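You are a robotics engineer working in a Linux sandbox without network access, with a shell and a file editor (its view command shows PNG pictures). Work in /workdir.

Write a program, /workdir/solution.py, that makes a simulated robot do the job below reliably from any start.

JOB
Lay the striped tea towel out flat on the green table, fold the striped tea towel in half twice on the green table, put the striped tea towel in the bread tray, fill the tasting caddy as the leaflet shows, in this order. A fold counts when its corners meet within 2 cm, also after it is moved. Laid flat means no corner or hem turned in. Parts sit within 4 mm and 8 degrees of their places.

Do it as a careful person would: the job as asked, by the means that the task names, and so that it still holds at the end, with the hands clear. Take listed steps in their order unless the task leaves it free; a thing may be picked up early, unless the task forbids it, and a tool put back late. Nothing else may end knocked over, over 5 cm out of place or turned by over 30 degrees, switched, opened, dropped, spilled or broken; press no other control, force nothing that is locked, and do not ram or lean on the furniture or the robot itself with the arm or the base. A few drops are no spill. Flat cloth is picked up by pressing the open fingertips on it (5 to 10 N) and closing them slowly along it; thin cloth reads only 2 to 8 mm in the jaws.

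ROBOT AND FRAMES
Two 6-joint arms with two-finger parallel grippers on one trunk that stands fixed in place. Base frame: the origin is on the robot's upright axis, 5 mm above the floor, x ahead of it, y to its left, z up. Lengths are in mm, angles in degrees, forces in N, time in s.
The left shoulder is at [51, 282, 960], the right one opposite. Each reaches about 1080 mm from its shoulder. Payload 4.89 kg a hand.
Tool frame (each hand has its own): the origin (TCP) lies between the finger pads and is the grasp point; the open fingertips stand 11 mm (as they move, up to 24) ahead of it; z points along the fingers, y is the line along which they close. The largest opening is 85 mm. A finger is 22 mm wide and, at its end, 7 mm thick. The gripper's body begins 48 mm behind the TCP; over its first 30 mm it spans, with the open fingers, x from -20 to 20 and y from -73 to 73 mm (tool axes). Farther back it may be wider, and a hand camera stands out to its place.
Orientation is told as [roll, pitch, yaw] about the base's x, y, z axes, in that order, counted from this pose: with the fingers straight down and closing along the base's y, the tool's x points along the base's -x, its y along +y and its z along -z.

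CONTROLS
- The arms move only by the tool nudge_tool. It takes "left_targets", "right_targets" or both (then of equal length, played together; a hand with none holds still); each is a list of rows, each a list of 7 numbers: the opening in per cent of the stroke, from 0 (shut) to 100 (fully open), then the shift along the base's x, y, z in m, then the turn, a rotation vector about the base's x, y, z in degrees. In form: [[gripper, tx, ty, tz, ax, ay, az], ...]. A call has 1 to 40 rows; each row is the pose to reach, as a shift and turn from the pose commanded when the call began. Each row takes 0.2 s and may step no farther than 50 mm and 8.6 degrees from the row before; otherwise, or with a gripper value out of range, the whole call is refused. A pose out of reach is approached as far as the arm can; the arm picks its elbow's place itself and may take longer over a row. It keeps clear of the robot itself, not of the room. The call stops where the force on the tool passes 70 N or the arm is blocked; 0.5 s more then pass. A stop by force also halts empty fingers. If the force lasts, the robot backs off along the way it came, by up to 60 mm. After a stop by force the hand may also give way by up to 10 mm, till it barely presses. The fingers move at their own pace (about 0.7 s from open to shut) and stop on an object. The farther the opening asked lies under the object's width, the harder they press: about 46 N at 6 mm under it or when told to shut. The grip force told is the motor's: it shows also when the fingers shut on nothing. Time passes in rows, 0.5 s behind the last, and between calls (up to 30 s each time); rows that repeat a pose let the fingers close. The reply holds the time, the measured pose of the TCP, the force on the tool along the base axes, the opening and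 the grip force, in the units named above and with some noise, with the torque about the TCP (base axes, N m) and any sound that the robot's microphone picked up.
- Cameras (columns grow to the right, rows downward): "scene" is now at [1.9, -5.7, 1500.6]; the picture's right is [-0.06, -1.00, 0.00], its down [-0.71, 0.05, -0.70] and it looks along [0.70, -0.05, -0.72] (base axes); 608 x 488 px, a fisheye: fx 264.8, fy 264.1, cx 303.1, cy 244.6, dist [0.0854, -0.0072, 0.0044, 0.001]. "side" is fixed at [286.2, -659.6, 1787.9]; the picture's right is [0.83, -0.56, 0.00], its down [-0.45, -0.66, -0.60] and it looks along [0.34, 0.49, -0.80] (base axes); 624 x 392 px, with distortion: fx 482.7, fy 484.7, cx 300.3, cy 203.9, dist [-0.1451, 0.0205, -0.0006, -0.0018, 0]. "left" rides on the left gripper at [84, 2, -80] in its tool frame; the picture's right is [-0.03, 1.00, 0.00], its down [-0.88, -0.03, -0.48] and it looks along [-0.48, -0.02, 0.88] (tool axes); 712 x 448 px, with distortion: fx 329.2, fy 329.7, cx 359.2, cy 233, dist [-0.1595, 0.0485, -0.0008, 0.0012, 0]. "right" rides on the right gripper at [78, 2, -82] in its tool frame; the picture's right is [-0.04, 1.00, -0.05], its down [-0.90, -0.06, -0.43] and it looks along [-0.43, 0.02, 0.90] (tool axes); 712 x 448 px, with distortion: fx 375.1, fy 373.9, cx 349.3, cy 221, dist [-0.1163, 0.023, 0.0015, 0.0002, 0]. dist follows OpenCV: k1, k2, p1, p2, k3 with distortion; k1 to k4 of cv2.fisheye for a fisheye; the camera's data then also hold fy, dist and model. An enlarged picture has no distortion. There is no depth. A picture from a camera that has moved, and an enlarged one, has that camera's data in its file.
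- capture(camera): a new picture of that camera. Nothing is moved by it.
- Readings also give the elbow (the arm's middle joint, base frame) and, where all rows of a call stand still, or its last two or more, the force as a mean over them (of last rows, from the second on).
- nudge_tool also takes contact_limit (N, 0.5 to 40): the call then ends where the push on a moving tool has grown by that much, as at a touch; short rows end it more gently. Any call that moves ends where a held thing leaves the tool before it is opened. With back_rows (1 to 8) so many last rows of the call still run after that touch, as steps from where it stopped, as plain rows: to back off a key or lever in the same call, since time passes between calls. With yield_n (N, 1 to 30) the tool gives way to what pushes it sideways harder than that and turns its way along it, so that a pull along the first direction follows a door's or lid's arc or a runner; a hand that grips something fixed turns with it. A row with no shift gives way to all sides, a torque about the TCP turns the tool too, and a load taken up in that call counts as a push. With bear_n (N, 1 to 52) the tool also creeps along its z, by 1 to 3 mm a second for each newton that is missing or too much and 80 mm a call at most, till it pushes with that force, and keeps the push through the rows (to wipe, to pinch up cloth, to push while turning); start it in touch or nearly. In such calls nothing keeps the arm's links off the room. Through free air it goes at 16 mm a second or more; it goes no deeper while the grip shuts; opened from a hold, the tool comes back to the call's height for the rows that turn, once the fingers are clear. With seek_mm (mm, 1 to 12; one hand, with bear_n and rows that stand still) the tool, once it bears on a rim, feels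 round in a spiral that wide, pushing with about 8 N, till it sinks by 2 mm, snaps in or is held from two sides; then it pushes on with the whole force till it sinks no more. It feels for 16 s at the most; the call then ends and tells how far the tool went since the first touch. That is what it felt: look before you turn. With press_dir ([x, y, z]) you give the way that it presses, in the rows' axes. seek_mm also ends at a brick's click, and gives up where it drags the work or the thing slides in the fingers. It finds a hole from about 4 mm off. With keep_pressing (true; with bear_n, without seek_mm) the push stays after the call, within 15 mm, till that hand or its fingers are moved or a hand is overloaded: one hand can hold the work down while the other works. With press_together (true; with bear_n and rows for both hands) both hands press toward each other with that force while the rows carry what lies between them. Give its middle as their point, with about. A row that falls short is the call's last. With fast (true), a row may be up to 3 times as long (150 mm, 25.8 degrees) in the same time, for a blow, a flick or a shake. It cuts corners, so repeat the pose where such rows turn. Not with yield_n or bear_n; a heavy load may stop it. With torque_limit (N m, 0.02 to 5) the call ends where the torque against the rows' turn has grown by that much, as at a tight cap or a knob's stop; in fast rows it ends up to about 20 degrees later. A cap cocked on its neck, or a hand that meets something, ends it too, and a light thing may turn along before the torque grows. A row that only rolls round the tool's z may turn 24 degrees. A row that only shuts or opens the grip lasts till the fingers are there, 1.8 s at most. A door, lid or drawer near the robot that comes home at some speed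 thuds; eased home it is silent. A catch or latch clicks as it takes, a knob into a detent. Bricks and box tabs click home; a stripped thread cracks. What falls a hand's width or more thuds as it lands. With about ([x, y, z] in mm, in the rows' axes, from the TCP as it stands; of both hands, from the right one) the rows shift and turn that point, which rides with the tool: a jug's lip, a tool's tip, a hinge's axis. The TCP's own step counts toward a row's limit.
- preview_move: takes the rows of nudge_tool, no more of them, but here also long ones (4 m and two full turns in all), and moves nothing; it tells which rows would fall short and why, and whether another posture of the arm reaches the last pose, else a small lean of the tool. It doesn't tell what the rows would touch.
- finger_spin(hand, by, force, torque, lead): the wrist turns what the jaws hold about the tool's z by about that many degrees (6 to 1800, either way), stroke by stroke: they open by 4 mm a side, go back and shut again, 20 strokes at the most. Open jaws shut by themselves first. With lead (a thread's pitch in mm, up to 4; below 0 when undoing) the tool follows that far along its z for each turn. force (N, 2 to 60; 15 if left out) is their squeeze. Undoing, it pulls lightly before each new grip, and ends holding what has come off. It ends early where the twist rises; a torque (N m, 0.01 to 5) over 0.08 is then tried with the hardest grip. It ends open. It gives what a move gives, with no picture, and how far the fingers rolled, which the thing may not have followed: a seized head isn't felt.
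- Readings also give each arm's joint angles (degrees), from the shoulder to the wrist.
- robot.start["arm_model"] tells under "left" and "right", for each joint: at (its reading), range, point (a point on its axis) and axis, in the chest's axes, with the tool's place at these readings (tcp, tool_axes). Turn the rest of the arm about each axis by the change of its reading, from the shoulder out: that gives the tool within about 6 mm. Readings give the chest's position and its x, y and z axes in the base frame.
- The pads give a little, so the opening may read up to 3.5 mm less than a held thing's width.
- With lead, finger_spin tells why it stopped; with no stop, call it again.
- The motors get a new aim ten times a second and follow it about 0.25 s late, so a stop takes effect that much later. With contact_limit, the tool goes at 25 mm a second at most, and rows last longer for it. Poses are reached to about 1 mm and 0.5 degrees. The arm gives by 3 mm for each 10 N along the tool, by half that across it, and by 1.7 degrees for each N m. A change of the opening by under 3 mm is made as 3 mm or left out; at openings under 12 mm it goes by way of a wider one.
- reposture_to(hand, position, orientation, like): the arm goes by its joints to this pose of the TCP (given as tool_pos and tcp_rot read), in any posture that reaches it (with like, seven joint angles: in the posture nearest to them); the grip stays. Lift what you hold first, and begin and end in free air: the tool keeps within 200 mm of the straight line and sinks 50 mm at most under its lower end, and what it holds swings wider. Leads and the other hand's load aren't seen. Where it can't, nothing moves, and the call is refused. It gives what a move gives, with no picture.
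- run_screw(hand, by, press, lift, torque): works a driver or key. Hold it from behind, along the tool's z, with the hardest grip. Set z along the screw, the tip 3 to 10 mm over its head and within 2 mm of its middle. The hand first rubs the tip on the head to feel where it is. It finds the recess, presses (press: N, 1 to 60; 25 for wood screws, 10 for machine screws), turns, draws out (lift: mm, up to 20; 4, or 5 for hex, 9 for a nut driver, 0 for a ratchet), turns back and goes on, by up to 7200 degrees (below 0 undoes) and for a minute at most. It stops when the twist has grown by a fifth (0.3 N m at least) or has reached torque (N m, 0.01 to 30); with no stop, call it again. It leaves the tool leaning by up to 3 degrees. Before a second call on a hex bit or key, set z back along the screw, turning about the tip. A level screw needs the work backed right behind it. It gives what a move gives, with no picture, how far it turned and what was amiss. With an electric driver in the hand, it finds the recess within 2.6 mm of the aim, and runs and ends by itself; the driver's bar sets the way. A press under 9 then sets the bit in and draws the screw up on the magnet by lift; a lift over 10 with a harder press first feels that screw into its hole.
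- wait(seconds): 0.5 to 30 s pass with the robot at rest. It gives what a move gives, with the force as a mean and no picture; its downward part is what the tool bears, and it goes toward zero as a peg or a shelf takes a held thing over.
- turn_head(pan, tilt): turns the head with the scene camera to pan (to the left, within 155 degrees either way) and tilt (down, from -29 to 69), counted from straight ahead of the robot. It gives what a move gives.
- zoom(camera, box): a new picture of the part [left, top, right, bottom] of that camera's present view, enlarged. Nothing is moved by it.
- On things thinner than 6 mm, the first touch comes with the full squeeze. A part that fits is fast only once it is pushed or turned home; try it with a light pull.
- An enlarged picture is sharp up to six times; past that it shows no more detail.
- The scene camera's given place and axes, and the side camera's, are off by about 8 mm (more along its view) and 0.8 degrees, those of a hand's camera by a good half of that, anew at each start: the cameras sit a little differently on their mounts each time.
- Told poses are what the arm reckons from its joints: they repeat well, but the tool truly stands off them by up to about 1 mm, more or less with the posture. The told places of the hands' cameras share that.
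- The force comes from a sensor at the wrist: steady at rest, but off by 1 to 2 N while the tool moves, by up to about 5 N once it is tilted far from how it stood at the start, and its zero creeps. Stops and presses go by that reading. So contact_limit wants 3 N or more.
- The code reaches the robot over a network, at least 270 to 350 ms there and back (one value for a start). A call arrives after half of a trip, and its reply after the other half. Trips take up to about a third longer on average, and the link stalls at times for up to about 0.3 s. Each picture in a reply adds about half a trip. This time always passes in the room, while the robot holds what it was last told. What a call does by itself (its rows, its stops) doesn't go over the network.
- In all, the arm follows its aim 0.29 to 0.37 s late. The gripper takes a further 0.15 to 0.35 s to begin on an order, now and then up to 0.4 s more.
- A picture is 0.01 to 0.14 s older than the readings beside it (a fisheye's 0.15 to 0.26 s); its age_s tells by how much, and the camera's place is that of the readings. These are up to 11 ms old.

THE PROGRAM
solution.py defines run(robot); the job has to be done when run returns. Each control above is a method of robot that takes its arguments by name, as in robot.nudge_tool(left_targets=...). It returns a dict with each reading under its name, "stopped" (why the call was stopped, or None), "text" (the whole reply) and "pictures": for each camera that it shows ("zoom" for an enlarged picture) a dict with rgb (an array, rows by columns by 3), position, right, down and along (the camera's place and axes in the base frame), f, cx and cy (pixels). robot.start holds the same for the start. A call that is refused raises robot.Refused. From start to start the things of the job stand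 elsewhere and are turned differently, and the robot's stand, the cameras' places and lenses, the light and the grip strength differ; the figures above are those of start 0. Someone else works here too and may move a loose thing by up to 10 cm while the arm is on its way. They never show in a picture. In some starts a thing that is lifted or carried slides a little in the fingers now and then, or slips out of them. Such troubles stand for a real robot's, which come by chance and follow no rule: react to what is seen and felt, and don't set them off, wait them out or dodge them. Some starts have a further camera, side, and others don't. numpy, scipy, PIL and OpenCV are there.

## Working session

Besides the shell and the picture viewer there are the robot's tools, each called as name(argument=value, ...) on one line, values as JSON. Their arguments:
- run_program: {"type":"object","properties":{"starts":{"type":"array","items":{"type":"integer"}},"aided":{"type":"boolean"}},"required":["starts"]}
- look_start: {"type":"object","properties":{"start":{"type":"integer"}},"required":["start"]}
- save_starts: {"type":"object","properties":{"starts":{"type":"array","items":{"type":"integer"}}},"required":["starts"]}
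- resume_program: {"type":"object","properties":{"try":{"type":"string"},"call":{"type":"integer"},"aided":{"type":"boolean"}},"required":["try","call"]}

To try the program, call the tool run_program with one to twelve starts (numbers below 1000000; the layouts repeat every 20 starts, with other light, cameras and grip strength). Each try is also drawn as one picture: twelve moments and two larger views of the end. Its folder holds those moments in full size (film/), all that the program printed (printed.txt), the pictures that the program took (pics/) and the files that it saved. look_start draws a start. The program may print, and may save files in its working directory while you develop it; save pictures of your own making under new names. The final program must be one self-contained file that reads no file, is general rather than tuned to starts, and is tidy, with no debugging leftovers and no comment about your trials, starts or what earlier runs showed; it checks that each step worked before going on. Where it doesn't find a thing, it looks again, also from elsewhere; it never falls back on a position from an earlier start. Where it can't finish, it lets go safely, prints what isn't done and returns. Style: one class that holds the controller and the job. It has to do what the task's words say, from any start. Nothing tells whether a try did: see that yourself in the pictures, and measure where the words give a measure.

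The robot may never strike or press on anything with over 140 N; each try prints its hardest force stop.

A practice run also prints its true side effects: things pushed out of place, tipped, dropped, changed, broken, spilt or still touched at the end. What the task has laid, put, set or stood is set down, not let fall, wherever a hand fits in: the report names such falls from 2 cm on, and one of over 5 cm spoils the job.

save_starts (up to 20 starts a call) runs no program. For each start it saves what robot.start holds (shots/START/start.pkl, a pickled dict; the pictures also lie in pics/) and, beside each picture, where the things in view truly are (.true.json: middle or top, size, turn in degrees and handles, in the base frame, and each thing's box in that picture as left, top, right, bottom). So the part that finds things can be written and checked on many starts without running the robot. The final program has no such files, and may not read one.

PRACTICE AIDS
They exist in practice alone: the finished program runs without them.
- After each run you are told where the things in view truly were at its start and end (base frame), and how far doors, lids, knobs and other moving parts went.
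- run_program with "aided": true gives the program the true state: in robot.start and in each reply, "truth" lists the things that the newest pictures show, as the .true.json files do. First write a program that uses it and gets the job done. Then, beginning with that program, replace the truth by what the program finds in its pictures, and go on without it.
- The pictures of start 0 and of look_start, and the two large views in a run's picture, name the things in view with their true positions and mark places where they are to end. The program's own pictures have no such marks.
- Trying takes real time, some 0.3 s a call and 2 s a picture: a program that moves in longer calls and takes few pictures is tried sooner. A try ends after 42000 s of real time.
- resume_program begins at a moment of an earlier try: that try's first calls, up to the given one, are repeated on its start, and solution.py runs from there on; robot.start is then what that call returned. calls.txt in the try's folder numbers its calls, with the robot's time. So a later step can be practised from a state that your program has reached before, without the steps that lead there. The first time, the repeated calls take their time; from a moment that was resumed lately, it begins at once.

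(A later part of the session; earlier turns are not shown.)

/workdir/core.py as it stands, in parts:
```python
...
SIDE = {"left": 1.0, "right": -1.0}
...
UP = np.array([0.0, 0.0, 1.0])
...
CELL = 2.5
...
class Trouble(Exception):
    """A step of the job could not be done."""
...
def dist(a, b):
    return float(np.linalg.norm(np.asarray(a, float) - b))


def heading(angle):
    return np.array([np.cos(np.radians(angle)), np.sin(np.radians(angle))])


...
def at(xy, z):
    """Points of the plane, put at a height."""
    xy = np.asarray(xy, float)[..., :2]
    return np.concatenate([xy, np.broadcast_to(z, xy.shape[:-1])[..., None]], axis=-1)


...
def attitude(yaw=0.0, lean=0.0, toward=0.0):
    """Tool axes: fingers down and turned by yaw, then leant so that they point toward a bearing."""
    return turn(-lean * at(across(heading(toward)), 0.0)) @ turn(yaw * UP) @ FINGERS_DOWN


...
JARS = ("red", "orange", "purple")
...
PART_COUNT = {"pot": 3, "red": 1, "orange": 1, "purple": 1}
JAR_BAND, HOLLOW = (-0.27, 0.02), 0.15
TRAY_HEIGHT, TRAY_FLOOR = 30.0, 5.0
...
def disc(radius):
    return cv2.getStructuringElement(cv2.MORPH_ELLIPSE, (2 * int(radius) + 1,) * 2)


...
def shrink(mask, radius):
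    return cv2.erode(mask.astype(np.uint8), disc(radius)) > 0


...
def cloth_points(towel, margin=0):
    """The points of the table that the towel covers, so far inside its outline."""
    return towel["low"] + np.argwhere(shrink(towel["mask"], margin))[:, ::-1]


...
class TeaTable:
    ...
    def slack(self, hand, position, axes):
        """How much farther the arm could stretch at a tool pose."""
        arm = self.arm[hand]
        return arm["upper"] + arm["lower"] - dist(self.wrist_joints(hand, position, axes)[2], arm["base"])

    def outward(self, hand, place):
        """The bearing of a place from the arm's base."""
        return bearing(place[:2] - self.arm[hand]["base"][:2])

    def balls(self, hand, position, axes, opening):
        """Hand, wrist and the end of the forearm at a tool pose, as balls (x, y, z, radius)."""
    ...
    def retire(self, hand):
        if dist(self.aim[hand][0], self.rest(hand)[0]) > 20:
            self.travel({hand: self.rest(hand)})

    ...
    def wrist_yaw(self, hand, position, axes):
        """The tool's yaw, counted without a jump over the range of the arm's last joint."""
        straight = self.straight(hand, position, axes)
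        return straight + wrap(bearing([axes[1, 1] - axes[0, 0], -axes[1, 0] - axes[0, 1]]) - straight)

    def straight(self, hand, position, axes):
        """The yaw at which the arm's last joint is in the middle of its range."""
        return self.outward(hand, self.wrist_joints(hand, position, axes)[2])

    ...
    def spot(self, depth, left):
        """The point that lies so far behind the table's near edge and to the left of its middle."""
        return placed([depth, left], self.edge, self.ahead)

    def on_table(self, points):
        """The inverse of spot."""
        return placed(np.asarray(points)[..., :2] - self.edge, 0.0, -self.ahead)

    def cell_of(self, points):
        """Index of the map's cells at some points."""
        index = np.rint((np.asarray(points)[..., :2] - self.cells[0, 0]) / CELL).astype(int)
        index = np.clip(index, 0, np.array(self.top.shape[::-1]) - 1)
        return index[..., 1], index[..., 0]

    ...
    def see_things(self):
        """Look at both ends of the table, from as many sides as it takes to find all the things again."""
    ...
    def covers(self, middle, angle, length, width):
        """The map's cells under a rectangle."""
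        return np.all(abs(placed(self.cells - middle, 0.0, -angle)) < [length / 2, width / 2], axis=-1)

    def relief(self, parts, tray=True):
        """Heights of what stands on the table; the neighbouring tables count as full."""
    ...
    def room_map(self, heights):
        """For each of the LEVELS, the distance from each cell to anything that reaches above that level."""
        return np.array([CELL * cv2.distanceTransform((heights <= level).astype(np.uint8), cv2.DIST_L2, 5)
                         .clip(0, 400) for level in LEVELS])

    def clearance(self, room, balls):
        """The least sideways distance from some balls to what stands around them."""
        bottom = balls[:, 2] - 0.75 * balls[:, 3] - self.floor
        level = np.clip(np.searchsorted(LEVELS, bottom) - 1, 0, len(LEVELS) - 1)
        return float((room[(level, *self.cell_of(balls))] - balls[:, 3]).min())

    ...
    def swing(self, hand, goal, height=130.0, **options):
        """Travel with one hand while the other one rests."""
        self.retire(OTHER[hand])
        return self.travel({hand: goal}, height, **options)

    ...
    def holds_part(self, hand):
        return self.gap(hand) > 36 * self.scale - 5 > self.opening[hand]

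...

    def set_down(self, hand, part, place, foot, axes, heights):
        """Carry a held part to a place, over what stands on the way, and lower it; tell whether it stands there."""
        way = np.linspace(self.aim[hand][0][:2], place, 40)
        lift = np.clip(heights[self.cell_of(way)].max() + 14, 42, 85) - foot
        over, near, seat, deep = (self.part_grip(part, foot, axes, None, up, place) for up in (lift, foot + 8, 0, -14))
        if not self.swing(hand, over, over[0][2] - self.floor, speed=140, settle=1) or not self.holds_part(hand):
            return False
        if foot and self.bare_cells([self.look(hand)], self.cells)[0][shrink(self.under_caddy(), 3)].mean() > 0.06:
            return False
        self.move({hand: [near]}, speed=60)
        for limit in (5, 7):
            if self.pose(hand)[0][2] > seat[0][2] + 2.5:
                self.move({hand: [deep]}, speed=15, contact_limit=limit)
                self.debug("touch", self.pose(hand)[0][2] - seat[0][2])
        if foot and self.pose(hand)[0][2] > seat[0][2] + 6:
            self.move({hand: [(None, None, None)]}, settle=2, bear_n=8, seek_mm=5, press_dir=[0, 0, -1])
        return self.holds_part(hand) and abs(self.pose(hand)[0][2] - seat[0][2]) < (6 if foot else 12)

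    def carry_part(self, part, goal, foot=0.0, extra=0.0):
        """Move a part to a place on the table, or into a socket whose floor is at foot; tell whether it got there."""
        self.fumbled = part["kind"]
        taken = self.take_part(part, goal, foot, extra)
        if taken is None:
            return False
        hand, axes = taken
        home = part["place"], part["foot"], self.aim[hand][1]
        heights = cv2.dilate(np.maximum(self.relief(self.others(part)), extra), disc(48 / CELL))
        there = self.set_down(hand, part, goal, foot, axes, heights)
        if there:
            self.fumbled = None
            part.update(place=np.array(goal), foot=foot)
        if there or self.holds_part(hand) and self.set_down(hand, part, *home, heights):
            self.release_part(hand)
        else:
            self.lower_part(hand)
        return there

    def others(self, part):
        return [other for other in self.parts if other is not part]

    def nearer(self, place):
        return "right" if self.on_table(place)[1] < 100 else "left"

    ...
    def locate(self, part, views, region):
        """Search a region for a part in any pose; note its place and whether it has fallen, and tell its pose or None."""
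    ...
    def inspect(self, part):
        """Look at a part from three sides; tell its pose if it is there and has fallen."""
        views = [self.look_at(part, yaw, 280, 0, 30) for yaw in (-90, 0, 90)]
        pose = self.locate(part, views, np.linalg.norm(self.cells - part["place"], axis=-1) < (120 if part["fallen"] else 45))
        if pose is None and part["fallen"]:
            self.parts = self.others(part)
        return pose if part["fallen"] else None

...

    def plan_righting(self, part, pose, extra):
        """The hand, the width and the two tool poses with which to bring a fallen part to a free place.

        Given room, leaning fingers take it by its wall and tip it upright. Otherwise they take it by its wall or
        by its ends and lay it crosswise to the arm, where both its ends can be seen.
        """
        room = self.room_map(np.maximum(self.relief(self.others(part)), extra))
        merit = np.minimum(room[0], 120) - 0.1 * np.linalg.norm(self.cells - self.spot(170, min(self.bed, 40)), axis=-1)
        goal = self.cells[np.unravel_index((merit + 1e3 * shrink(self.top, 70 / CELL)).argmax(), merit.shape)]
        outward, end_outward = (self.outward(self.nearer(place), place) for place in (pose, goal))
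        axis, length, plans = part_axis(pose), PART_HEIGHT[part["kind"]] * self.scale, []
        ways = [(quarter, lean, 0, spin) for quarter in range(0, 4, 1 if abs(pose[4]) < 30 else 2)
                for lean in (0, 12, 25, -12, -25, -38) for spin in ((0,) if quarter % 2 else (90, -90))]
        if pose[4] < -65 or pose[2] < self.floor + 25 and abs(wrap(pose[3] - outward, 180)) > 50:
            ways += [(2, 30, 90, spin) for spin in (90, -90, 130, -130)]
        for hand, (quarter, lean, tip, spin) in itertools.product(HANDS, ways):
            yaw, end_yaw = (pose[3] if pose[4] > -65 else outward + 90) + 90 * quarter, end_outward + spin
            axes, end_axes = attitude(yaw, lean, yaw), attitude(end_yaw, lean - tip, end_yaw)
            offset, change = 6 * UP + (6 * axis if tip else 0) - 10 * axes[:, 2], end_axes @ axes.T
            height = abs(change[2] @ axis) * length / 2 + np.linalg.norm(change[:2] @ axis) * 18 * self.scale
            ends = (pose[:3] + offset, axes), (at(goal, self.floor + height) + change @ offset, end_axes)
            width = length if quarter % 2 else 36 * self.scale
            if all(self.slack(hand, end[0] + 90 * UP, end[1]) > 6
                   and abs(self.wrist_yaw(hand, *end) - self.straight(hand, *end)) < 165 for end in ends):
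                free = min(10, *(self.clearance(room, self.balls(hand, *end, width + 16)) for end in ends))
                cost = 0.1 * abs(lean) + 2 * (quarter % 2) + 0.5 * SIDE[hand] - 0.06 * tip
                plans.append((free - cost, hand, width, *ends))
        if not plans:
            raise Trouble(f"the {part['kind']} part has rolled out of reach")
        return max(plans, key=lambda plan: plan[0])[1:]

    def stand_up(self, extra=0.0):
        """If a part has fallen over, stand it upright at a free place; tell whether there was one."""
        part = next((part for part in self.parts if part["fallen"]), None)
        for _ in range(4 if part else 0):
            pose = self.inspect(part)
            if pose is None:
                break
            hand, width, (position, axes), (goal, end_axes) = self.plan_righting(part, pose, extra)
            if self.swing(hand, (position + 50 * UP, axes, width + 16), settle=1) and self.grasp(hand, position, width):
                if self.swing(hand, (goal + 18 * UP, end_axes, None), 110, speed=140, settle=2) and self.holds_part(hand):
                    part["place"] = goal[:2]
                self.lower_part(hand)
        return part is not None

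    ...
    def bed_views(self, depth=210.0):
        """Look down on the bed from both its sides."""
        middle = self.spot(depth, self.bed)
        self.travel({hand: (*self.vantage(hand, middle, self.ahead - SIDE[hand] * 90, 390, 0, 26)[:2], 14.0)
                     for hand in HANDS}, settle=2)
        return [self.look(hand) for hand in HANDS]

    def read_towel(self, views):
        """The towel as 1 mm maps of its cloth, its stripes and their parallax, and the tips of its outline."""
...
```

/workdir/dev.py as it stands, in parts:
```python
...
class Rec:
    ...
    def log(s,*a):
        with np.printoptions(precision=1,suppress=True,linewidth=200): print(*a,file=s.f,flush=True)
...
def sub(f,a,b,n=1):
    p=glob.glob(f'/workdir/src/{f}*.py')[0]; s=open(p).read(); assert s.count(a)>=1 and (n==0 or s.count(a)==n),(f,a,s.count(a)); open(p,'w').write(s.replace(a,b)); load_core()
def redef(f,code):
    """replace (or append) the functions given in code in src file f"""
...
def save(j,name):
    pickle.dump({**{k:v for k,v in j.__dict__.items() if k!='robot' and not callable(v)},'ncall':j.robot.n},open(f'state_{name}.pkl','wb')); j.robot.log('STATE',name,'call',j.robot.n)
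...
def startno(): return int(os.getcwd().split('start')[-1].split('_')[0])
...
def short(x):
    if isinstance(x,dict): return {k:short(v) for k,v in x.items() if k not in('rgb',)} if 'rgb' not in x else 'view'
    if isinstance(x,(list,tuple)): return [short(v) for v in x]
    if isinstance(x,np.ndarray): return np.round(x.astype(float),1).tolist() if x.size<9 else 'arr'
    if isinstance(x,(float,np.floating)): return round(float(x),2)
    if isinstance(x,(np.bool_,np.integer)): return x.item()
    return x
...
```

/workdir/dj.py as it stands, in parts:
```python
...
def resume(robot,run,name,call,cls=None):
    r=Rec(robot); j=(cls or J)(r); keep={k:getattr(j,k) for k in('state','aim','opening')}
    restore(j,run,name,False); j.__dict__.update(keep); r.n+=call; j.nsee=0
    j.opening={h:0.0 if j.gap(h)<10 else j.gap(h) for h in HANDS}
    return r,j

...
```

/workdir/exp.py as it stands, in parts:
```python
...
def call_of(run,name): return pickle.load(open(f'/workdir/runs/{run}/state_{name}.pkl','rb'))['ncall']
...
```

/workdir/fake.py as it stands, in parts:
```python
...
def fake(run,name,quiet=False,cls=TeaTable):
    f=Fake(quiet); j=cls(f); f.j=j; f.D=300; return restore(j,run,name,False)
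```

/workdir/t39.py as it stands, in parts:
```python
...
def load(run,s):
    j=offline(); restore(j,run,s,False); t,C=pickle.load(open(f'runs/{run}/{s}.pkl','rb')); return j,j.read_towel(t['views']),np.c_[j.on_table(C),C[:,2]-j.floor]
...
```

```bash
cd /workdir && cat > e.py <<'E'
from dev import *
sub('p','''    def plan_righting(self''','''    def leeway(self, room, hand, position, axes, opening):
        """The clearance of a hand at a pose, up to 10 mm; far below zero where the arm cannot work there."""
        twist = self.wrist_yaw(hand, position, axes) - self.straight(hand, position, axes)
        if min(self.slack(hand, position + lift * UP, axes) for lift in (0, 90)) < 6 or abs(twist) > 165:
            return -1e3
        return min(self.clearance(room, self.balls(hand, position, axes, opening)), 10.0)

    def free_place(self, room):
        """A place well within the table where there is room to tip a part upright."""
        def merit(place):
            hand = self.nearer(place)
            start, end = ([self.leeway(room, hand, at(place + 12 * heading(self.outward(hand, place)), self.floor + 35),
                                       attitude(yaw, lean, yaw), 70.0)
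                           for yaw in self.outward(hand, place) + np.array([90, -90])] for lean in (30, -60))
            return (min(*start, max(end)) + 0.1 * min(room[0][self.cell_of(place)], 120)
                    - 0.01 * dist(place, self.spot(150, min(self.bed, 40))))

        return max(self.cells[::10, ::10][shrink(self.top, 65 / CELL)[::10, ::10]], key=merit)

    def plan_righting(self''')
sub('p','''        merit = np.minimum(room[0], 120) - 0.1 * np.linalg.norm(self.cells - self.spot(170, min(self.bed, 40)), axis=-1)
        goal = self.cells[np.unravel_index((merit + 1e3 * shrink(self.top, 70 / CELL)).argmax(), merit.shape)]
''','''        goal = self.free_place(room)
''')
sub('p','''            if all(self.slack(hand, end[0] + 90 * UP, end[1]) > 6
                   and abs(self.wrist_yaw(hand, *end) - self.straight(hand, *end)) < 165 for end in ends):
                free = min(10, *(self.clearance(room, self.balls(hand, *end, width + 16)) for end in ends))
                cost = 0.1 * abs(lean) + 2 * (quarter % 2) + 0.5 * SIDE[hand] - 0.06 * tip
                plans.append((free - cost, hand, width, *ends))
        if not plans:
            raise Trouble(f"the {part['kind']} part has rolled out of reach")
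        return max(plans, key=lambda plan: plan[0])[1:]
''','''            cost = 0.1 * abs(lean) + 2 * (quarter % 2) + 0.5 * SIDE[hand] - 0.06 * tip
            plans.append((min(self.leeway(room, hand, *end, width + 16) for end in ends) - cost, hand, width, *ends))
        merit, *plan = max(plans, key=lambda p: p[0])
        if merit < -100:
            raise Trouble(f"the {part['kind']} part has rolled out of reach")
        return plan
''')
E
python3 e.py; python3 lint.py | grep -v "unused local"; python3 - <<'E'
from fake import *
j=fake('061_start84','seen',True)
t,_=pickle.load(open('runs/061_start84/see01.pkl','rb')); towel=j.read_towel(t['views'])
heap=np.zeros(j.top.shape); heap[j.cell_of(cloth_points(towel,12))]=45
for H in (heap,0.):
  for part in j.parts:
    if part['fallen']:
        room=j.room_map(np.maximum(j.relief(j.others(part)),H)); t0=time.time(); g=j.free_place(room); h=j.nearer(g)
        print(part['kind'],g,j.on_table(g).round(),room[0][j.cell_of(g)],[round(j.leeway(room,h,at(g,j.floor+35),attitude(y,l,y),55.)) for l in(30,-60) for y in j.outward(h,g)+np.array([90,-90])],round(time.time()-t0,1))
for g in ([700,0],[800,0],[880,-20]):
    g=np.array(g,float); print(g,[round(j.slack('right',at(g,j.floor+35),attitude(y,l,y))) for l in(30,-60) for y in j.outward('right',g)+np.array([90,-90,130,-130])])
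E
```

```text
unused globals {'run'}
missing set() unused {'__init__', 'work'}
long [1198]
orange [775. 250.] [179. 258.] 86.968994 [10, 10, -48, 10] 0.6
pot [775. 250.] [179. 258.] 86.968994 [10, 10, -48, 10] 0.6
red [ 625. -250.] [  72. -253.] 99.39148 [8, 10, 10, -8] 0.6
orange [700. -75.] [132. -72.] 123.84498 [10, 10, 10, 7] 0.7
pot [700.   0.] [126.   2.] 145.0 [10, 10, 10, 10] 0.6
red [700.   0.] [126.   2.] 145.0 [10, 10, 10, 10] 0.7
[700.   0.] [151, 153, 67, 72, 132, 115, 233, 263]
[800.   0.] [66, 68, -19, -14, 48, 34, 150, 176]
[880. -20.] [4, 6, -80, -76, -12, -25, 90, 113]
```

```bash
cd /workdir && cat > e.py <<'E'
from dev import *
redef('p','''
    def free_place(self, room):
        """A place well within the table where there is room to tip a part upright."""
        def merit(place):
            hand = self.nearer(place)
            outward = self.outward(hand, place)
            position = at(place + 12 * heading(outward), self.floor + 35)
            start, end = ([self.leeway(room, hand, position, attitude(outward + spin, lean, outward + spin), 70.0)
                           for spin in spins] for lean, spins in ((30, (90, -90)), (-60, TIP_SPINS)))
            return (min(*start, max(end)) + 0.1 * min(room[0][self.cell_of(place)], 120)
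                    - 0.01 * dist(place, self.spot(150, min(self.bed, 40))))

        bare = shrink(self.top, 65 / CELL) & ~self.covers(*self.tray)
        return max(self.cells[::10, ::10][bare[::10, ::10]], key=merit)
''')
sub('p',"for spin in (90, -90, 130, -130)]","for spin in TIP_SPINS]")
sub('c',"JAR_BAND, HOLLOW","TIP_SPINS = (100, -100, 135, -135)\nJAR_BAND, HOLLOW")
E
python3 e.py; python3 lint.py | grep -v "unused local"; sed -n 1199p core.py; cat > solution.py <<'E'
import sys; sys.path.insert(0,"/workdir")
from exp import *
def run(robot):
    run=f'060_start{startno()}'
    r,j=resume(robot,run,'fallen',call_of(run,'fallen'))
    for p in j.parts: p['fallen']=False
    missing=[k for k in JARS if k not in [p['kind'] for p in j.parts]]
    j.see_things()
    for p in j.parts:
        if p['kind'] in missing and not p['fallen']: j.inspect(p)
    r.log('NOTE',short(j.parts))
    towel=j.read_towel(j.bed_views())
    heap=np.zeros(j.top.shape); heap[j.cell_of(cloth_points(towel,12))]=45
    save(j,'seen')
    for k in range(3):
        if not j.stand_up(heap): break
    r.log('NOTE',short(j.parts)); save(j,'end')
    j.retire('right'); r.capture(camera='scene'); r.log('NOTE',[(t['name'][:5],t['centre'],t['tilt']) for t in r.truth if 'jar' in t['name'] or 'spoon pot' in t['name']])
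E
cat > up.sh <<'E'
grep "^>> inspect\|^>> plan_r\|^>> grasp\|^NOTE\|STOP\|TXT\|^>> carry" runs/$1/log.txt | sed "s/'kind': //g; s/'place': //g; s/'foot': [0-9.]*,\? \?//g; s/'fallen': //g; s/, 'arr'//g; s/ cpu.*//; s/stopped in row.*changed by.*/touch/; s/ real=[0-9]*//; s/nudge_tool //; s/plan_righting.*= /plan /" | cut -c1-${2:-260}
E
```

```text
unused globals {'run'}
missing set() unused {'__init__', 'work'}
long [1199]
        pose = self.locate(part, views, np.linalg.norm(self.cells - part["place"], axis=-1) < (120 if part["fallen"] else 45))
```

resume_program(try="060_start84", call=55, aided=true)

```text
start 84: the program ran to its end; ended at 554 s after 112 calls; force stops 0; side effects: none; picture: runs/062_start84/film.png
truly, at the start (base frame, mm): striped tea towel middle [722.0, -36.0, 762.0], its own corners [[790.0, -41.0, 754.0], [773.0, 28.0, 741.0], [632.0, -66.0, 741.0], [697.0, -7.0, 751.0]], 16% lying open; green table top [874.0, -18.0, 740.0], turned -95.0 degrees; bread tray top [799.0, 239.0, 745.0], turned -98.0 degrees; strawberry jam jar middle [664.0, -332.0, 764.0], turned 156.0 degrees; spoon pot middle [827.0, -146.0, 766.0], turned -165.0 degrees; marmalade jar middle [901.0, -408.0, 764.0], turned 133.0 degrees; spoon pot middle [664.0, -422.0, 766.0], turned -173.0 degrees; blueberry jam jar middle [925.0, -321.0, 764.0], turned 171.0 degrees; spoon pot middle [705.0, -168.0, 766.0], turned 159.0 degrees; plain mini bagel middle [596.0, -492.0, 752.0], turned -137.0 degrees; bread tray middle [799.0, 239.0, 755.0], turned -98.0 degrees; cocoa mini bagel middle [701.0, -536.0, 752.0], turned -83.0 degrees; green tea mini bagel middle [610.0, -613.0, 752.0], turned 61.0 degrees; tasting caddy middle [796.0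, -338.0, 752.0], turned -96.0 degrees; plain mini bagel middle [708.0, -634.0, 752.0], turned -176.0 degrees
truly, at the end (base frame, mm): striped tea towel middle [722.0, -36.0, 762.0], its own corners [[790.0, -44.0, 752.0], [773.0, 28.0, 741.0], [632.0, -66.0, 741.0], [697.0, -7.0, 751.0]], 16% lying open; green table top [874.0, -18.0, 740.0], turned -95.0 degrees; bread tray top [799.0, 239.0, 745.0], turned -98.0 degrees; strawberry jam jar middle [726.0, 75.0, 764.0], turned 110.0 degrees; spoon pot middle [827.0, -146.0, 766.0], turned -165.0 degrees; marmalade jar middle [627.0, -251.0, 764.0], turned 87.0 degrees; spoon pot middle [664.0, -422.0, 766.0], turned -173.0 degrees; blueberry jam jar middle [925.0, -321.0, 764.0], turned 171.0 degrees; spoon pot middle [791.0, -180.0, 760.0], turned -96.0 degrees; plain mini bagel middle [596.0, -492.0, 752.0], turned -137.0 degrees; green tea mini bagel middle [610.0, -613.0, 752.0], turned 61.0 degrees; cocoa mini bagel middle [701.0, -536.0, 752.0], turned -83.0 degrees; collar middle [628.0, -709.0, 749.0], turned -174.0 degrees; plain mini bagel middle [708.0, -634.0, 752.0], turned -176.0 degrees; dowel middle [849.0, -569.0, 814.0], turned -150.0 degrees
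```

```bash
cd /workdir && sh up.sh 062_start84
```

```text
>> inspect [{'orange', [736.8, -210.4], True}] = [736.8, -210.4, 760.0, -53.8, -5.7]
NOTE [{'pot', [826.7, -145.3], False}, {'pot', [664.1, -419.8], False}, {'orange', [736.8, -210.4], True}, {'purple', [924.2, -319.4], False}, {'pot', [765.9, -326.6], True, }, {'red', [697.0, -302.6], True, }]
>> inspect [{'orange', [737.4, -210.5], True}] = [737.4, -210.5, 760.3, -55.2, -5.3]
>> plan ['right', 39.13, [[737.4, -210.5, 776.3]], [[625.0, -250.0, 777.9]]]
>> grasp ['right', [737.4, -210.5, 776.3], 39.13] = True
#94 t=299.6 R[14] [625.7, -250.0, 776.5] [0, 0, 106] F[0.4, 0.7, 2.0] g39.2 {'contact_limit': 5} STOP touch
>> inspect [{'orange', [623.3, -251.1], True}] = [623.3, -251.1, 760.7, 104.4, -7.0]
>> plan ['right', 39.13, [[620.6, -240.5, 774.6]], [[618.7, -237.6, 776.5]]]
>> grasp ['right', [620.6, -240.5, 774.6], 39.13] = True
#107 t=347.4 R[14] [619.6, -237.7, 776.5] [0, 60, 116] F[0.6, -1.1, -0.8] g38.8 {'contact_limit': 5} STOP touch
>> inspect [{'orange', [625.8, -250.7], False}] = None
>> inspect [{'pot', [766.0, -326.8], True, }] = [766.0, -326.8, 780.1, -80.7, -19.6]
>> plan ['right', 39.13, [[766.0, -326.8, 796.1]], [[725.0, 75.0, 783.4]]]
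>> grasp ['right', [766.0, -326.8, 796.1], 39.13] = True
#125 t=408.4 R[39] [748.7, -162.5, 850.1] [0, 0, 4] F[0.4, 0.5, 0.5] g32.5  STOP stopped in row 16 (right hand): the held thing left the tool; the commanded pose is now th
>> inspect [{'pot', [766.0, -326.8], True, }] = None
>> inspect [{'red', [697.4, -303.1], True, }] = [697.4, -303.1, 760.5, -53.8, -5.9]
>> plan ['right', 39.13, [[698.7, -304.8, 776.3]], [[723.8, 76.7, 777.9]]]
>> grasp ['right', [698.7, -304.8, 776.3], 39.13] = True
#144 t=473.9 R[14] [723.9, 76.8, 777.1] [0, 12, 127] F[0.4, 1.1, 1.6] g38.8 {'contact_limit': 5} STOP touch
>> inspect [{'red', [725.7, 75.3], True, }] = [725.7, 75.3, 759.6, 124.2, -7.3]
>> plan ['right', 39.13, [[719.6, 84.4, 773.5]], [[714.9, 84.5, 776.5]]]
>> grasp ['right', [719.6, 84.4, 773.5], 39.13] = True
#157 t=523.1 R[14] [715.5, 84.7, 776.3] [0, 60, 136] F[-1.0, -0.3, -0.4] g39.2 {'contact_limit': 5} STOP touch
>> inspect [{'red', [726.5, 75.3], False, }] = None
NOTE [{'pot', [826.7, -145.3], False}, {'pot', [664.1, -419.8], False}, {'orange', [625.8, -250.7], False}, {'purple', [924.2, -319.4], False}, {'red', [726.5, 75.3], False, }]
NOTE [('straw', [726.0, 75.0, 764.0], 0), ('spoon', [827.0, -146.0, 766.0], 0), ('marma', [627.0, -251.0, 764.0], 0), ('spoon', [664.0, -422.0, 766.0], 0), ('blueb', [925.0, -321.0, 764.0], 0), ('spoon', [791.0, -180.0, 760.0], 90)]
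```

```bash
cd /workdir && cat > e.py <<'E'
from dev import *
sub('p','''    def set_down(self, hand, part, place, foot, axes, heights):
        """Carry a held part to a place, over what stands on the way, and lower it; tell whether it stands there."""
        way = np.linspace(self.aim[hand][0][:2], place, 40)
        lift = np.clip(heights[self.cell_of(way)].max() + 14, 42, 85) - foot
''','''    def headroom(self, hand, part, place, extra):
        """How high over the table a held part has to be to clear what stands on its way to a place."""
        heights = cv2.dilate(np.maximum(self.relief(self.others(part)), extra), disc(48 / CELL))
        return np.clip(heights[self.cell_of(np.linspace(self.aim[hand][0][:2], place[:2], 40))].max() + 14, 42, 85)

    def set_down(self, hand, part, place, foot, axes, extra):
        """Carry a held part to a place and lower it; tell whether it stands there."""
        lift = self.headroom(hand, part, place, extra) - foot
''')
sub('p','''        heights = cv2.dilate(np.maximum(self.relief(self.others(part)), extra), disc(48 / CELL))
        there = self.set_down(hand, part, goal, foot, axes, heights)
''','''        there = self.set_down(hand, part, goal, foot, axes, extra)
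''')
sub('p',"*home, heights)","*home, extra)")
sub('p','''                if self.swing(hand, (goal + 18 * UP, end_axes, None), 110, speed=140, settle=2) and self.holds_part(hand):
                    part["place"] = goal[:2]
''','''                height = self.headroom(hand, part, goal, extra) + 36
                self.swing(hand, (goal + 18 * UP, end_axes, None), height, speed=140, settle=2)
                part["place"] = self.pose(hand)[0][:2]
''')
sub('p','''        pose = self.locate(part, views, np.linalg.norm(self.cells - part["place"], axis=-1) < (120 if part["fallen"] else 45))
''','''        radius = 120 if part["fallen"] else 45
        pose = self.locate(part, views, np.linalg.norm(self.cells - part["place"], axis=-1) < radius)
''')
E
python3 e.py; python3 lint.py | grep -v "unused local"
```

```text
unused globals {'run'}
missing set() unused {'work', '__init__'}
long []
```

resume_program(try="060_start82", call=55, aided=true)

```text
start 82: the program ran to its end; ended at 518 s after 119 calls; force stops 0; side effects: none; picture: runs/063_start82/film.png
truly, at the start (base frame, mm): striped tea towel middle [704.0, -16.0, 761.0], its own corners [[753.0, 19.0, 742.0], [677.0, 84.0, 742.0], [643.0, 11.0, 742.0], [705.0, -3.0, 809.0]], 19% lying open; green table top [873.0, 50.0, 741.0], turned -91.0 degrees; bread tray top [782.0, 296.0, 746.0], turned -103.0 degrees; strawberry jam jar middle [932.0, -339.0, 764.0], turned -142.0 degrees; spoon pot middle [942.0, -197.0, 766.0], turned 162.0 degrees; marmalade jar middle [613.0, -328.0, 764.0], turned 167.0 degrees; spoon pot middle [966.0, -277.0, 766.0], turned -150.0 degrees; blueberry jam jar middle [671.0, -250.0, 764.0], turned 163.0 degrees; spoon pot middle [670.0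, -163.0, 766.0], turned -174.0 degrees; bread tray middle [782.0, 296.0, 755.0], turned -103.0 degrees; plain mini bagel middle [652.0, -421.0, 753.0], turned -91.0 degrees; green tea mini bagel middle [635.0, -556.0, 753.0], turned 26.0 degrees; cocoa mini bagel middle [767.0, -478.0, 753.0], turned -67.0 degrees; tasting caddy middle [818.0, -279.0, 753.0], turned -91.0 degrees; folded yellow t-shirt middle [819.0, 628.0, 790.0]; folded yellow t-shirt middle [825.0, 627.0, 770.0]
truly, at the end (base frame, mm): striped tea towel middle [704.0, -16.0, 761.0], its own corners [[753.0, 19.0, 742.0], [677.0, 84.0, 742.0], [643.0, 11.0, 742.0], [705.0, -3.0, 809.0]], 19% lying open; green table top [873.0, 50.0, 741.0], turned -91.0 degrees; bread tray top [782.0, 296.0, 746.0], turned -103.0 degrees; strawberry jam jar middle [932.0, -339.0, 764.0], turned -142.0 degrees; spoon pot middle [942.0, -197.0, 766.0], turned 162.0 degrees; marmalade jar middle [650.0, -225.0, 764.0], turned -71.0 degrees; spoon pot middle [966.0, -277.0, 766.0], turned -150.0 degrees; blueberry jam jar middle [752.0, 124.0, 764.0], turned 95.0 degrees; spoon pot middle [851.0, -23.0, 766.0], turned 80.0 degrees; green tea mini bagel middle [635.0, -556.0, 753.0], turned 26.0 degrees; collar middle [640.0, -644.0, 748.0], turned 142.0 degrees; plain mini bagel middle [652.0, -421.0, 753.0], turned -91.0 degrees; plain mini bagel middle [735.0, -584.0, 753.0], turned -155.0 degrees; collar middle [623.0, -763.0, 748.0], turned -140.0 degrees; cocoa mini bagel middle [767.0, -478.0, 753.0], turned -67.0 degrees
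```

resume_program(try="060_start90", call=55, aided=true)

```text
start 90: the program ran to its end; ended at 659 s after 161 calls; force stops 0; side effects: none; picture: runs/064_start90/film.png
truly, at the start (base frame, mm): striped tea towel middle [790.0, -7.0, 759.0], its own corners [[894.0, -24.0, 739.0], [862.0, -93.0, 739.0], [637.0, -25.0, 739.0], [741.0, 52.0, 760.0]], 21% lying open; green table top [874.0, 30.0, 738.0], turned -93.0 degrees; bread tray top [880.0, 292.0, 743.0], turned -99.0 degrees; strawberry jam jar middle [619.0, -113.0, 759.0], turned 172.0 degrees; spoon pot middle [924.0, -351.0, 761.0], turned 155.0 degrees; marmalade jar middle [664.0, -339.0, 759.0], turned 163.0 degrees; spoon pot middle [911.0, -228.0, 761.0], turned -173.0 degrees; blueberry jam jar middle [938.0, -106.0, 759.0], turned -179.0 degrees; spoon pot middle [623.0, -213.0, 761.0], turned -159.0 degrees; plain mini bagel middle [662.0, -508.0, 750.0], turned -130.0 degrees; cocoa mini bagel middle [761.0, -498.0, 750.0], turned -81.0 degrees; tasting caddy middle [797.0, -300.0, 749.0], turned -80.0 degrees; dowel middle [867.0, -522.0, 815.0], turned -171.0 degrees; green tea mini bagel middle [626.0, -587.0, 750.0], turned 96.0 degrees; dowel middle [878.0, -571.0, 815.0], turned -171.0 degrees; plain mini bagel middle [748.0, -578.0, 750.0], turned 168.0 degrees
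truly, at the end (base frame, mm): striped tea towel middle [790.0, -7.0, 760.0], its own corners [[894.0, -23.0, 739.0], [862.0, -93.0, 739.0], [637.0, -25.0, 739.0], [743.0, 53.0, 756.0]], 22% lying open; green table top [874.0, 30.0, 738.0], turned -93.0 degrees; bread tray top [880.0, 292.0, 743.0], turned -99.0 degrees; strawberry jam jar middle [654.0, 151.0, 800.0], turned -171.0 degrees; spoon pot middle [924.0, -351.0, 761.0], turned 155.0 degrees; marmalade jar middle [773.0, -300.0, 772.0], turned -68.0 degrees; spoon pot middle [651.0, 144.0, 761.0], turned 80.0 degrees; blueberry jam jar middle [938.0, -106.0, 759.0], turned -179.0 degrees; spoon pot middle [621.0, -212.0, 761.0], turned -159.0 degrees; green tea mini bagel middle [626.0, -587.0, 750.0], turned 96.0 degrees; plain mini bagel middle [662.0, -508.0, 750.0], turned -130.0 degrees; collar middle [592.0, -720.0, 746.0], turned 167.0 degrees; plain mini bagel middle [748.0, -578.0, 750.0], turned 168.0 degrees; cocoa mini bagel middle [761.0, -498.0, 750.0], turned -81.0 degrees; collar middle [587.0, -820.0, 746.0], turned 157.0 degrees
```

```bash
cd /workdir && sh up.sh 063_start82; sh up.sh 064_start90
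```

```text
>> inspect [{'orange', [818.8, -135.8], True}] = [818.8, -135.8, 759.0, -63.8, -8.0]
>> inspect [{'purple', [857.0, -231.5], True}] = [857.0, -231.5, 780.6, -53.2, 19.7]
NOTE [{'pot', [941.7, -197.2], False}, {'pot', [965.9, -277.0], False}, {'red', [931.3, -338.2], False}, {'orange', [818.8, -135.8], True}, {'purple', [857.0, -231.5], True}, {'pot', [859.0, -104.8], True, }]
>> inspect [{'orange', [818.6, -135.7], True}] = [818.6, -135.7, 759.1, -63.5, -8.1]
>> plan ['right', 45.44, [[818.6, -135.7, 775.1]], [[650.0, -225.0, 779.1]]]
>> grasp ['right', [818.6, -135.7, 775.1], 45.44] = True
#100 t=281.8 R[14] [650.9, -225.5, 775.5] [0, 0, 18] F[0.0, 0.2, 0.8] g45.5 {'contact_limit': 5} STOP touch
>> inspect [{'orange', [652.2, -226.2], True}] = [652.2, -226.2, 760.1, -70.4, -8.5]
>> plan ['right', 38.58, [[655.9, -236.5, 773.9]], [[643.5, -212.9, 777.0]]]
>> grasp ['right', [655.9, -236.5, 773.9], 38.58] = True
#113 t=318.2 R[14] [643.4, -212.8, 775.4] [0, 60, 119] F[-0.6, 0.0, 0.3] g38.1 {'contact_limit': 5} STOP touch
>> inspect [{'orange', [649.9, -225.6], False}] = None
>> inspect [{'purple', [857.3, -232.0], True}] = [857.3, -232.0, 780.8, -53.3, 21.1]
>> plan ['right', 38.58, [[857.3, -232.0, 796.8]], [[750.0, 125.0, 782.9]]]
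>> grasp ['right', [857.3, -232.0, 796.8], 38.58] = True
#132 t=382.9 R[16] [750.5, 125.2, 784.1] [0, 0, 128] F[-0.1, 0.6, 0.6] g38.5 {'contact_limit': 5} STOP touch
>> inspect [{'purple', [746.3, 128.4], True}] = [746.3, 128.4, 761.0, 127.1, -8.8]
>> plan ['right', 38.58, [[739.8, 137.1, 774.8]], [[739.7, 134.1, 777.1]]]
>> grasp ['right', [739.8, 137.1, 774.8], 38.58] = True
#145 t=428.4 R[14] [740.2, 134.4, 774.8] [0, 60, 138] F[-0.4, 0.5, 1.3] g38.5 {'contact_limit': 5} STOP touch
>> inspect [{'purple', [751.5, 124.2], False}] = None
>> inspect [{'pot', [858.6, -107.7], True, }] = [858.6, -107.7, 761.3, 112.4, 5.0]
>> plan ['right', 38.58, [[854.4, -97.5, 776.4]], [[845.2, -39.4, 779.0]]]
>> grasp ['right', [854.4, -97.5, 776.4], 38.58] = True
#164 t=491.8 R[14] [845.1, -39.1, 777.2] [0, 60, -108] F[0.0, 3.6, 2.6] g38.5 {'contact_limit': 5} STOP touch
>> inspect [{'pot', [845.0, -39.1], True, }] = None
NOTE [{'pot', [941.7, -197.2], False}, {'pot', [965.9, -277.0], False}, {'red', [931.3, -338.2], False}, {'orange', [649.9, -225.6], False}, {'purple', [751.5, 124.2], False}]
NOTE [('straw', [932.0, -339.0, 764.0], 0), ('spoon', [942.0, -197.0, 766.0], 0), ('marma', [650.0, -225.0, 764.0], 0), ('spoon', [966.0, -277.0, 766.0], 0), ('blueb', [752.0, 124.0, 764.0], 0), ('spoon', [851.0, -23.0, 766.0], 0)]
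NOTE [{'pot', [923.5, -351.8], False}, {'pot', [621.7, -212.4], False}, {'purple', [937.4, -107.2], False}, {'pot', [649.7, -244.4], True, }, {'red', [882.1, -280.3], True, }, {'orange', [772.7, -302.9], True, }]
>> inspect [{'pot', [650.4, -244.6], True, }] = [650.4, -244.6, 754.8, -72.0, 7.5]
>> plan ['right', 34.51, [[653.7, -255.0, 770.3]], [[641.2, 137.3, 774.2]]]
>> grasp ['right', [653.7, -255.0, 770.3], 34.51] = True
#88 t=270.7 R[14] [642.1, 137.7, 773.1] [0, 60, -125] F[1.8, -1.2, -2.7] g33.6 {'contact_limit': 5} STOP touch
>> inspect [{'pot', [642.2, 137.7], True, }] = None
>> inspect [{'red', [881.7, -280.9], True, }] = [881.7, -280.9, 755.6, -63.9, -5.0]
>> plan ['right', 40.64, [[881.7, -280.9, 771.6]], [[650.0, 150.0, 773.2]]]
>> grasp ['right', [881.7, -280.9, 771.6], 40.64] = True
#107 t=327.6 R[22] [653.4, 152.7, 814.8] [1, 0, -24] F[0.0, -0.3, 0.0] g41.2 {'contact_limit': 5} STOP touch
>> inspect [{'red', [655.7, 155.0], True, }] = [655.7, 155.0, 795.8, 61.2, -14.1]
>> plan ['right', 34.51, [[655.7, 155.0, 811.8]], [[650.0, 150.0, 775.9]]]
>> grasp ['right', [655.7, 155.0, 811.8], 34.51] = True
#122 t=372.6 R[20] [652.5, 152.0, 810.6] [0, 0, 66] F[0.2, -1.5, 1.4] g34.4 {'contact_limit': 5} STOP touch
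>> inspect [{'red', [650.4, 149.6], True, }] = [650.4, 149.6, 799.5, -114.0, 5.4]
>> plan ['right', 34.51, [[650.4, 149.6, 815.5]], [[650.0, 150.0, 773.3]]]
>> grasp ['right', [650.4, 149.6, 815.5], 34.51] = True
#137 t=422.3 R[21] [653.5, 152.5, 808.9] [0, 0, 66] F[0.3, -0.9, 1.8] g34.0 {'contact_limit': 5} STOP touch
>> inspect [{'red', [652.6, 153.1], True, }] = [652.6, 153.1, 799.8, 65.2, 15.3]
>> plan ['right', 34.51, [[652.6, 153.1, 815.8]], [[650.0, 150.0, 776.2]]]
>> grasp ['right', [652.6, 153.1, 815.8], 34.51] = True
#152 t=467.7 R[21] [652.7, 152.1, 814.8] [-1, -1, 66] F[-0.1, -0.7, 1.5] g34.0 {'contact_limit': 5} STOP touch
>> inspect [{'red', [651.8, 149.1], True, }] = [651.8, 149.1, 797.4, 60.7, 3.0]
>> plan ['right', 34.51, [[651.8, 149.1, 813.4]], [[650.0, 150.0, 772.5]]]
>> grasp ['right', [651.8, 149.1, 813.4], 34.51] = True
#167 t=513.5 R[20] [654.0, 152.3, 811.6] [0, -1, 66] F[-0.2, -0.9, 1.9] g34.0 {'contact_limit': 5} STOP touch
>> inspect [{'red', [653.7, 155.1], True, }] = [653.7, 155.1, 799.7, 66.1, 13.2]
>> plan ['right', 34.51, [[653.7, 155.1, 815.7]], [[650.0, 150.0, 775.7]]]
>> grasp ['right', [653.7, 155.1, 815.7], 34.51] = True
#182 t=558.7 R[21] [653.3, 151.9, 815.4] [-1, -1, 66] F[-0.4, -1.2, 2.6] g34.0 {'contact_limit': 5} STOP touch
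>> inspect [{'red', [652.0, 151.6], True, }] = [652.0, 151.6, 799.0, 65.2, 7.5]
>> plan ['right', 34.51, [[652.0, 151.6, 815.0]], [[650.0, 150.0, 774.0]]]
>> grasp ['right', [652.0, 151.6, 815.0], 34.51] = True
#197 t=603.7 R[21] [653.7, 151.9, 811.5] [-1, -1, 65] F[-0.5, -0.6, 0.4] g34.0 {'contact_limit': 5} STOP touch
>> inspect [{'red', [653.0, 152.4], True, }] = [653.0, 152.4, 799.0, 63.6, 5.2]
>> plan ['right', 34.51, [[653.0, 152.4, 815.0]], [[650.0, 150.0, 773.3]]]
>> grasp ['right', [653.0, 152.4, 815.0], 34.51] = True
#212 t=649.7 R[21] [654.2, 152.2, 808.3] [-1, 0, 66] F[-0.5, -0.5, -0.3] g34.0 {'contact_limit': 5} STOP touch
NOTE [{'pot', [923.5, -351.8], False}, {'pot', [621.7, -212.4], False}, {'purple', [937.4, -107.2], False}, {'red', [653.0, 152.3], True, }, {'orange', [772.7, -302.9], True, }]
NOTE [('straw', [654.0, 151.0, 800.0], 77), ('spoon', [924.0, -351.0, 761.0], 0), ('marma', [773.0, -300.0, 772.0], 109), ('spoon', [651.0, 144.0, 761.0], 0), ('blueb', [938.0, -106.0, 759.0], 0), ('spoon', [621.0, -212.0, 761.0], 0)]
```

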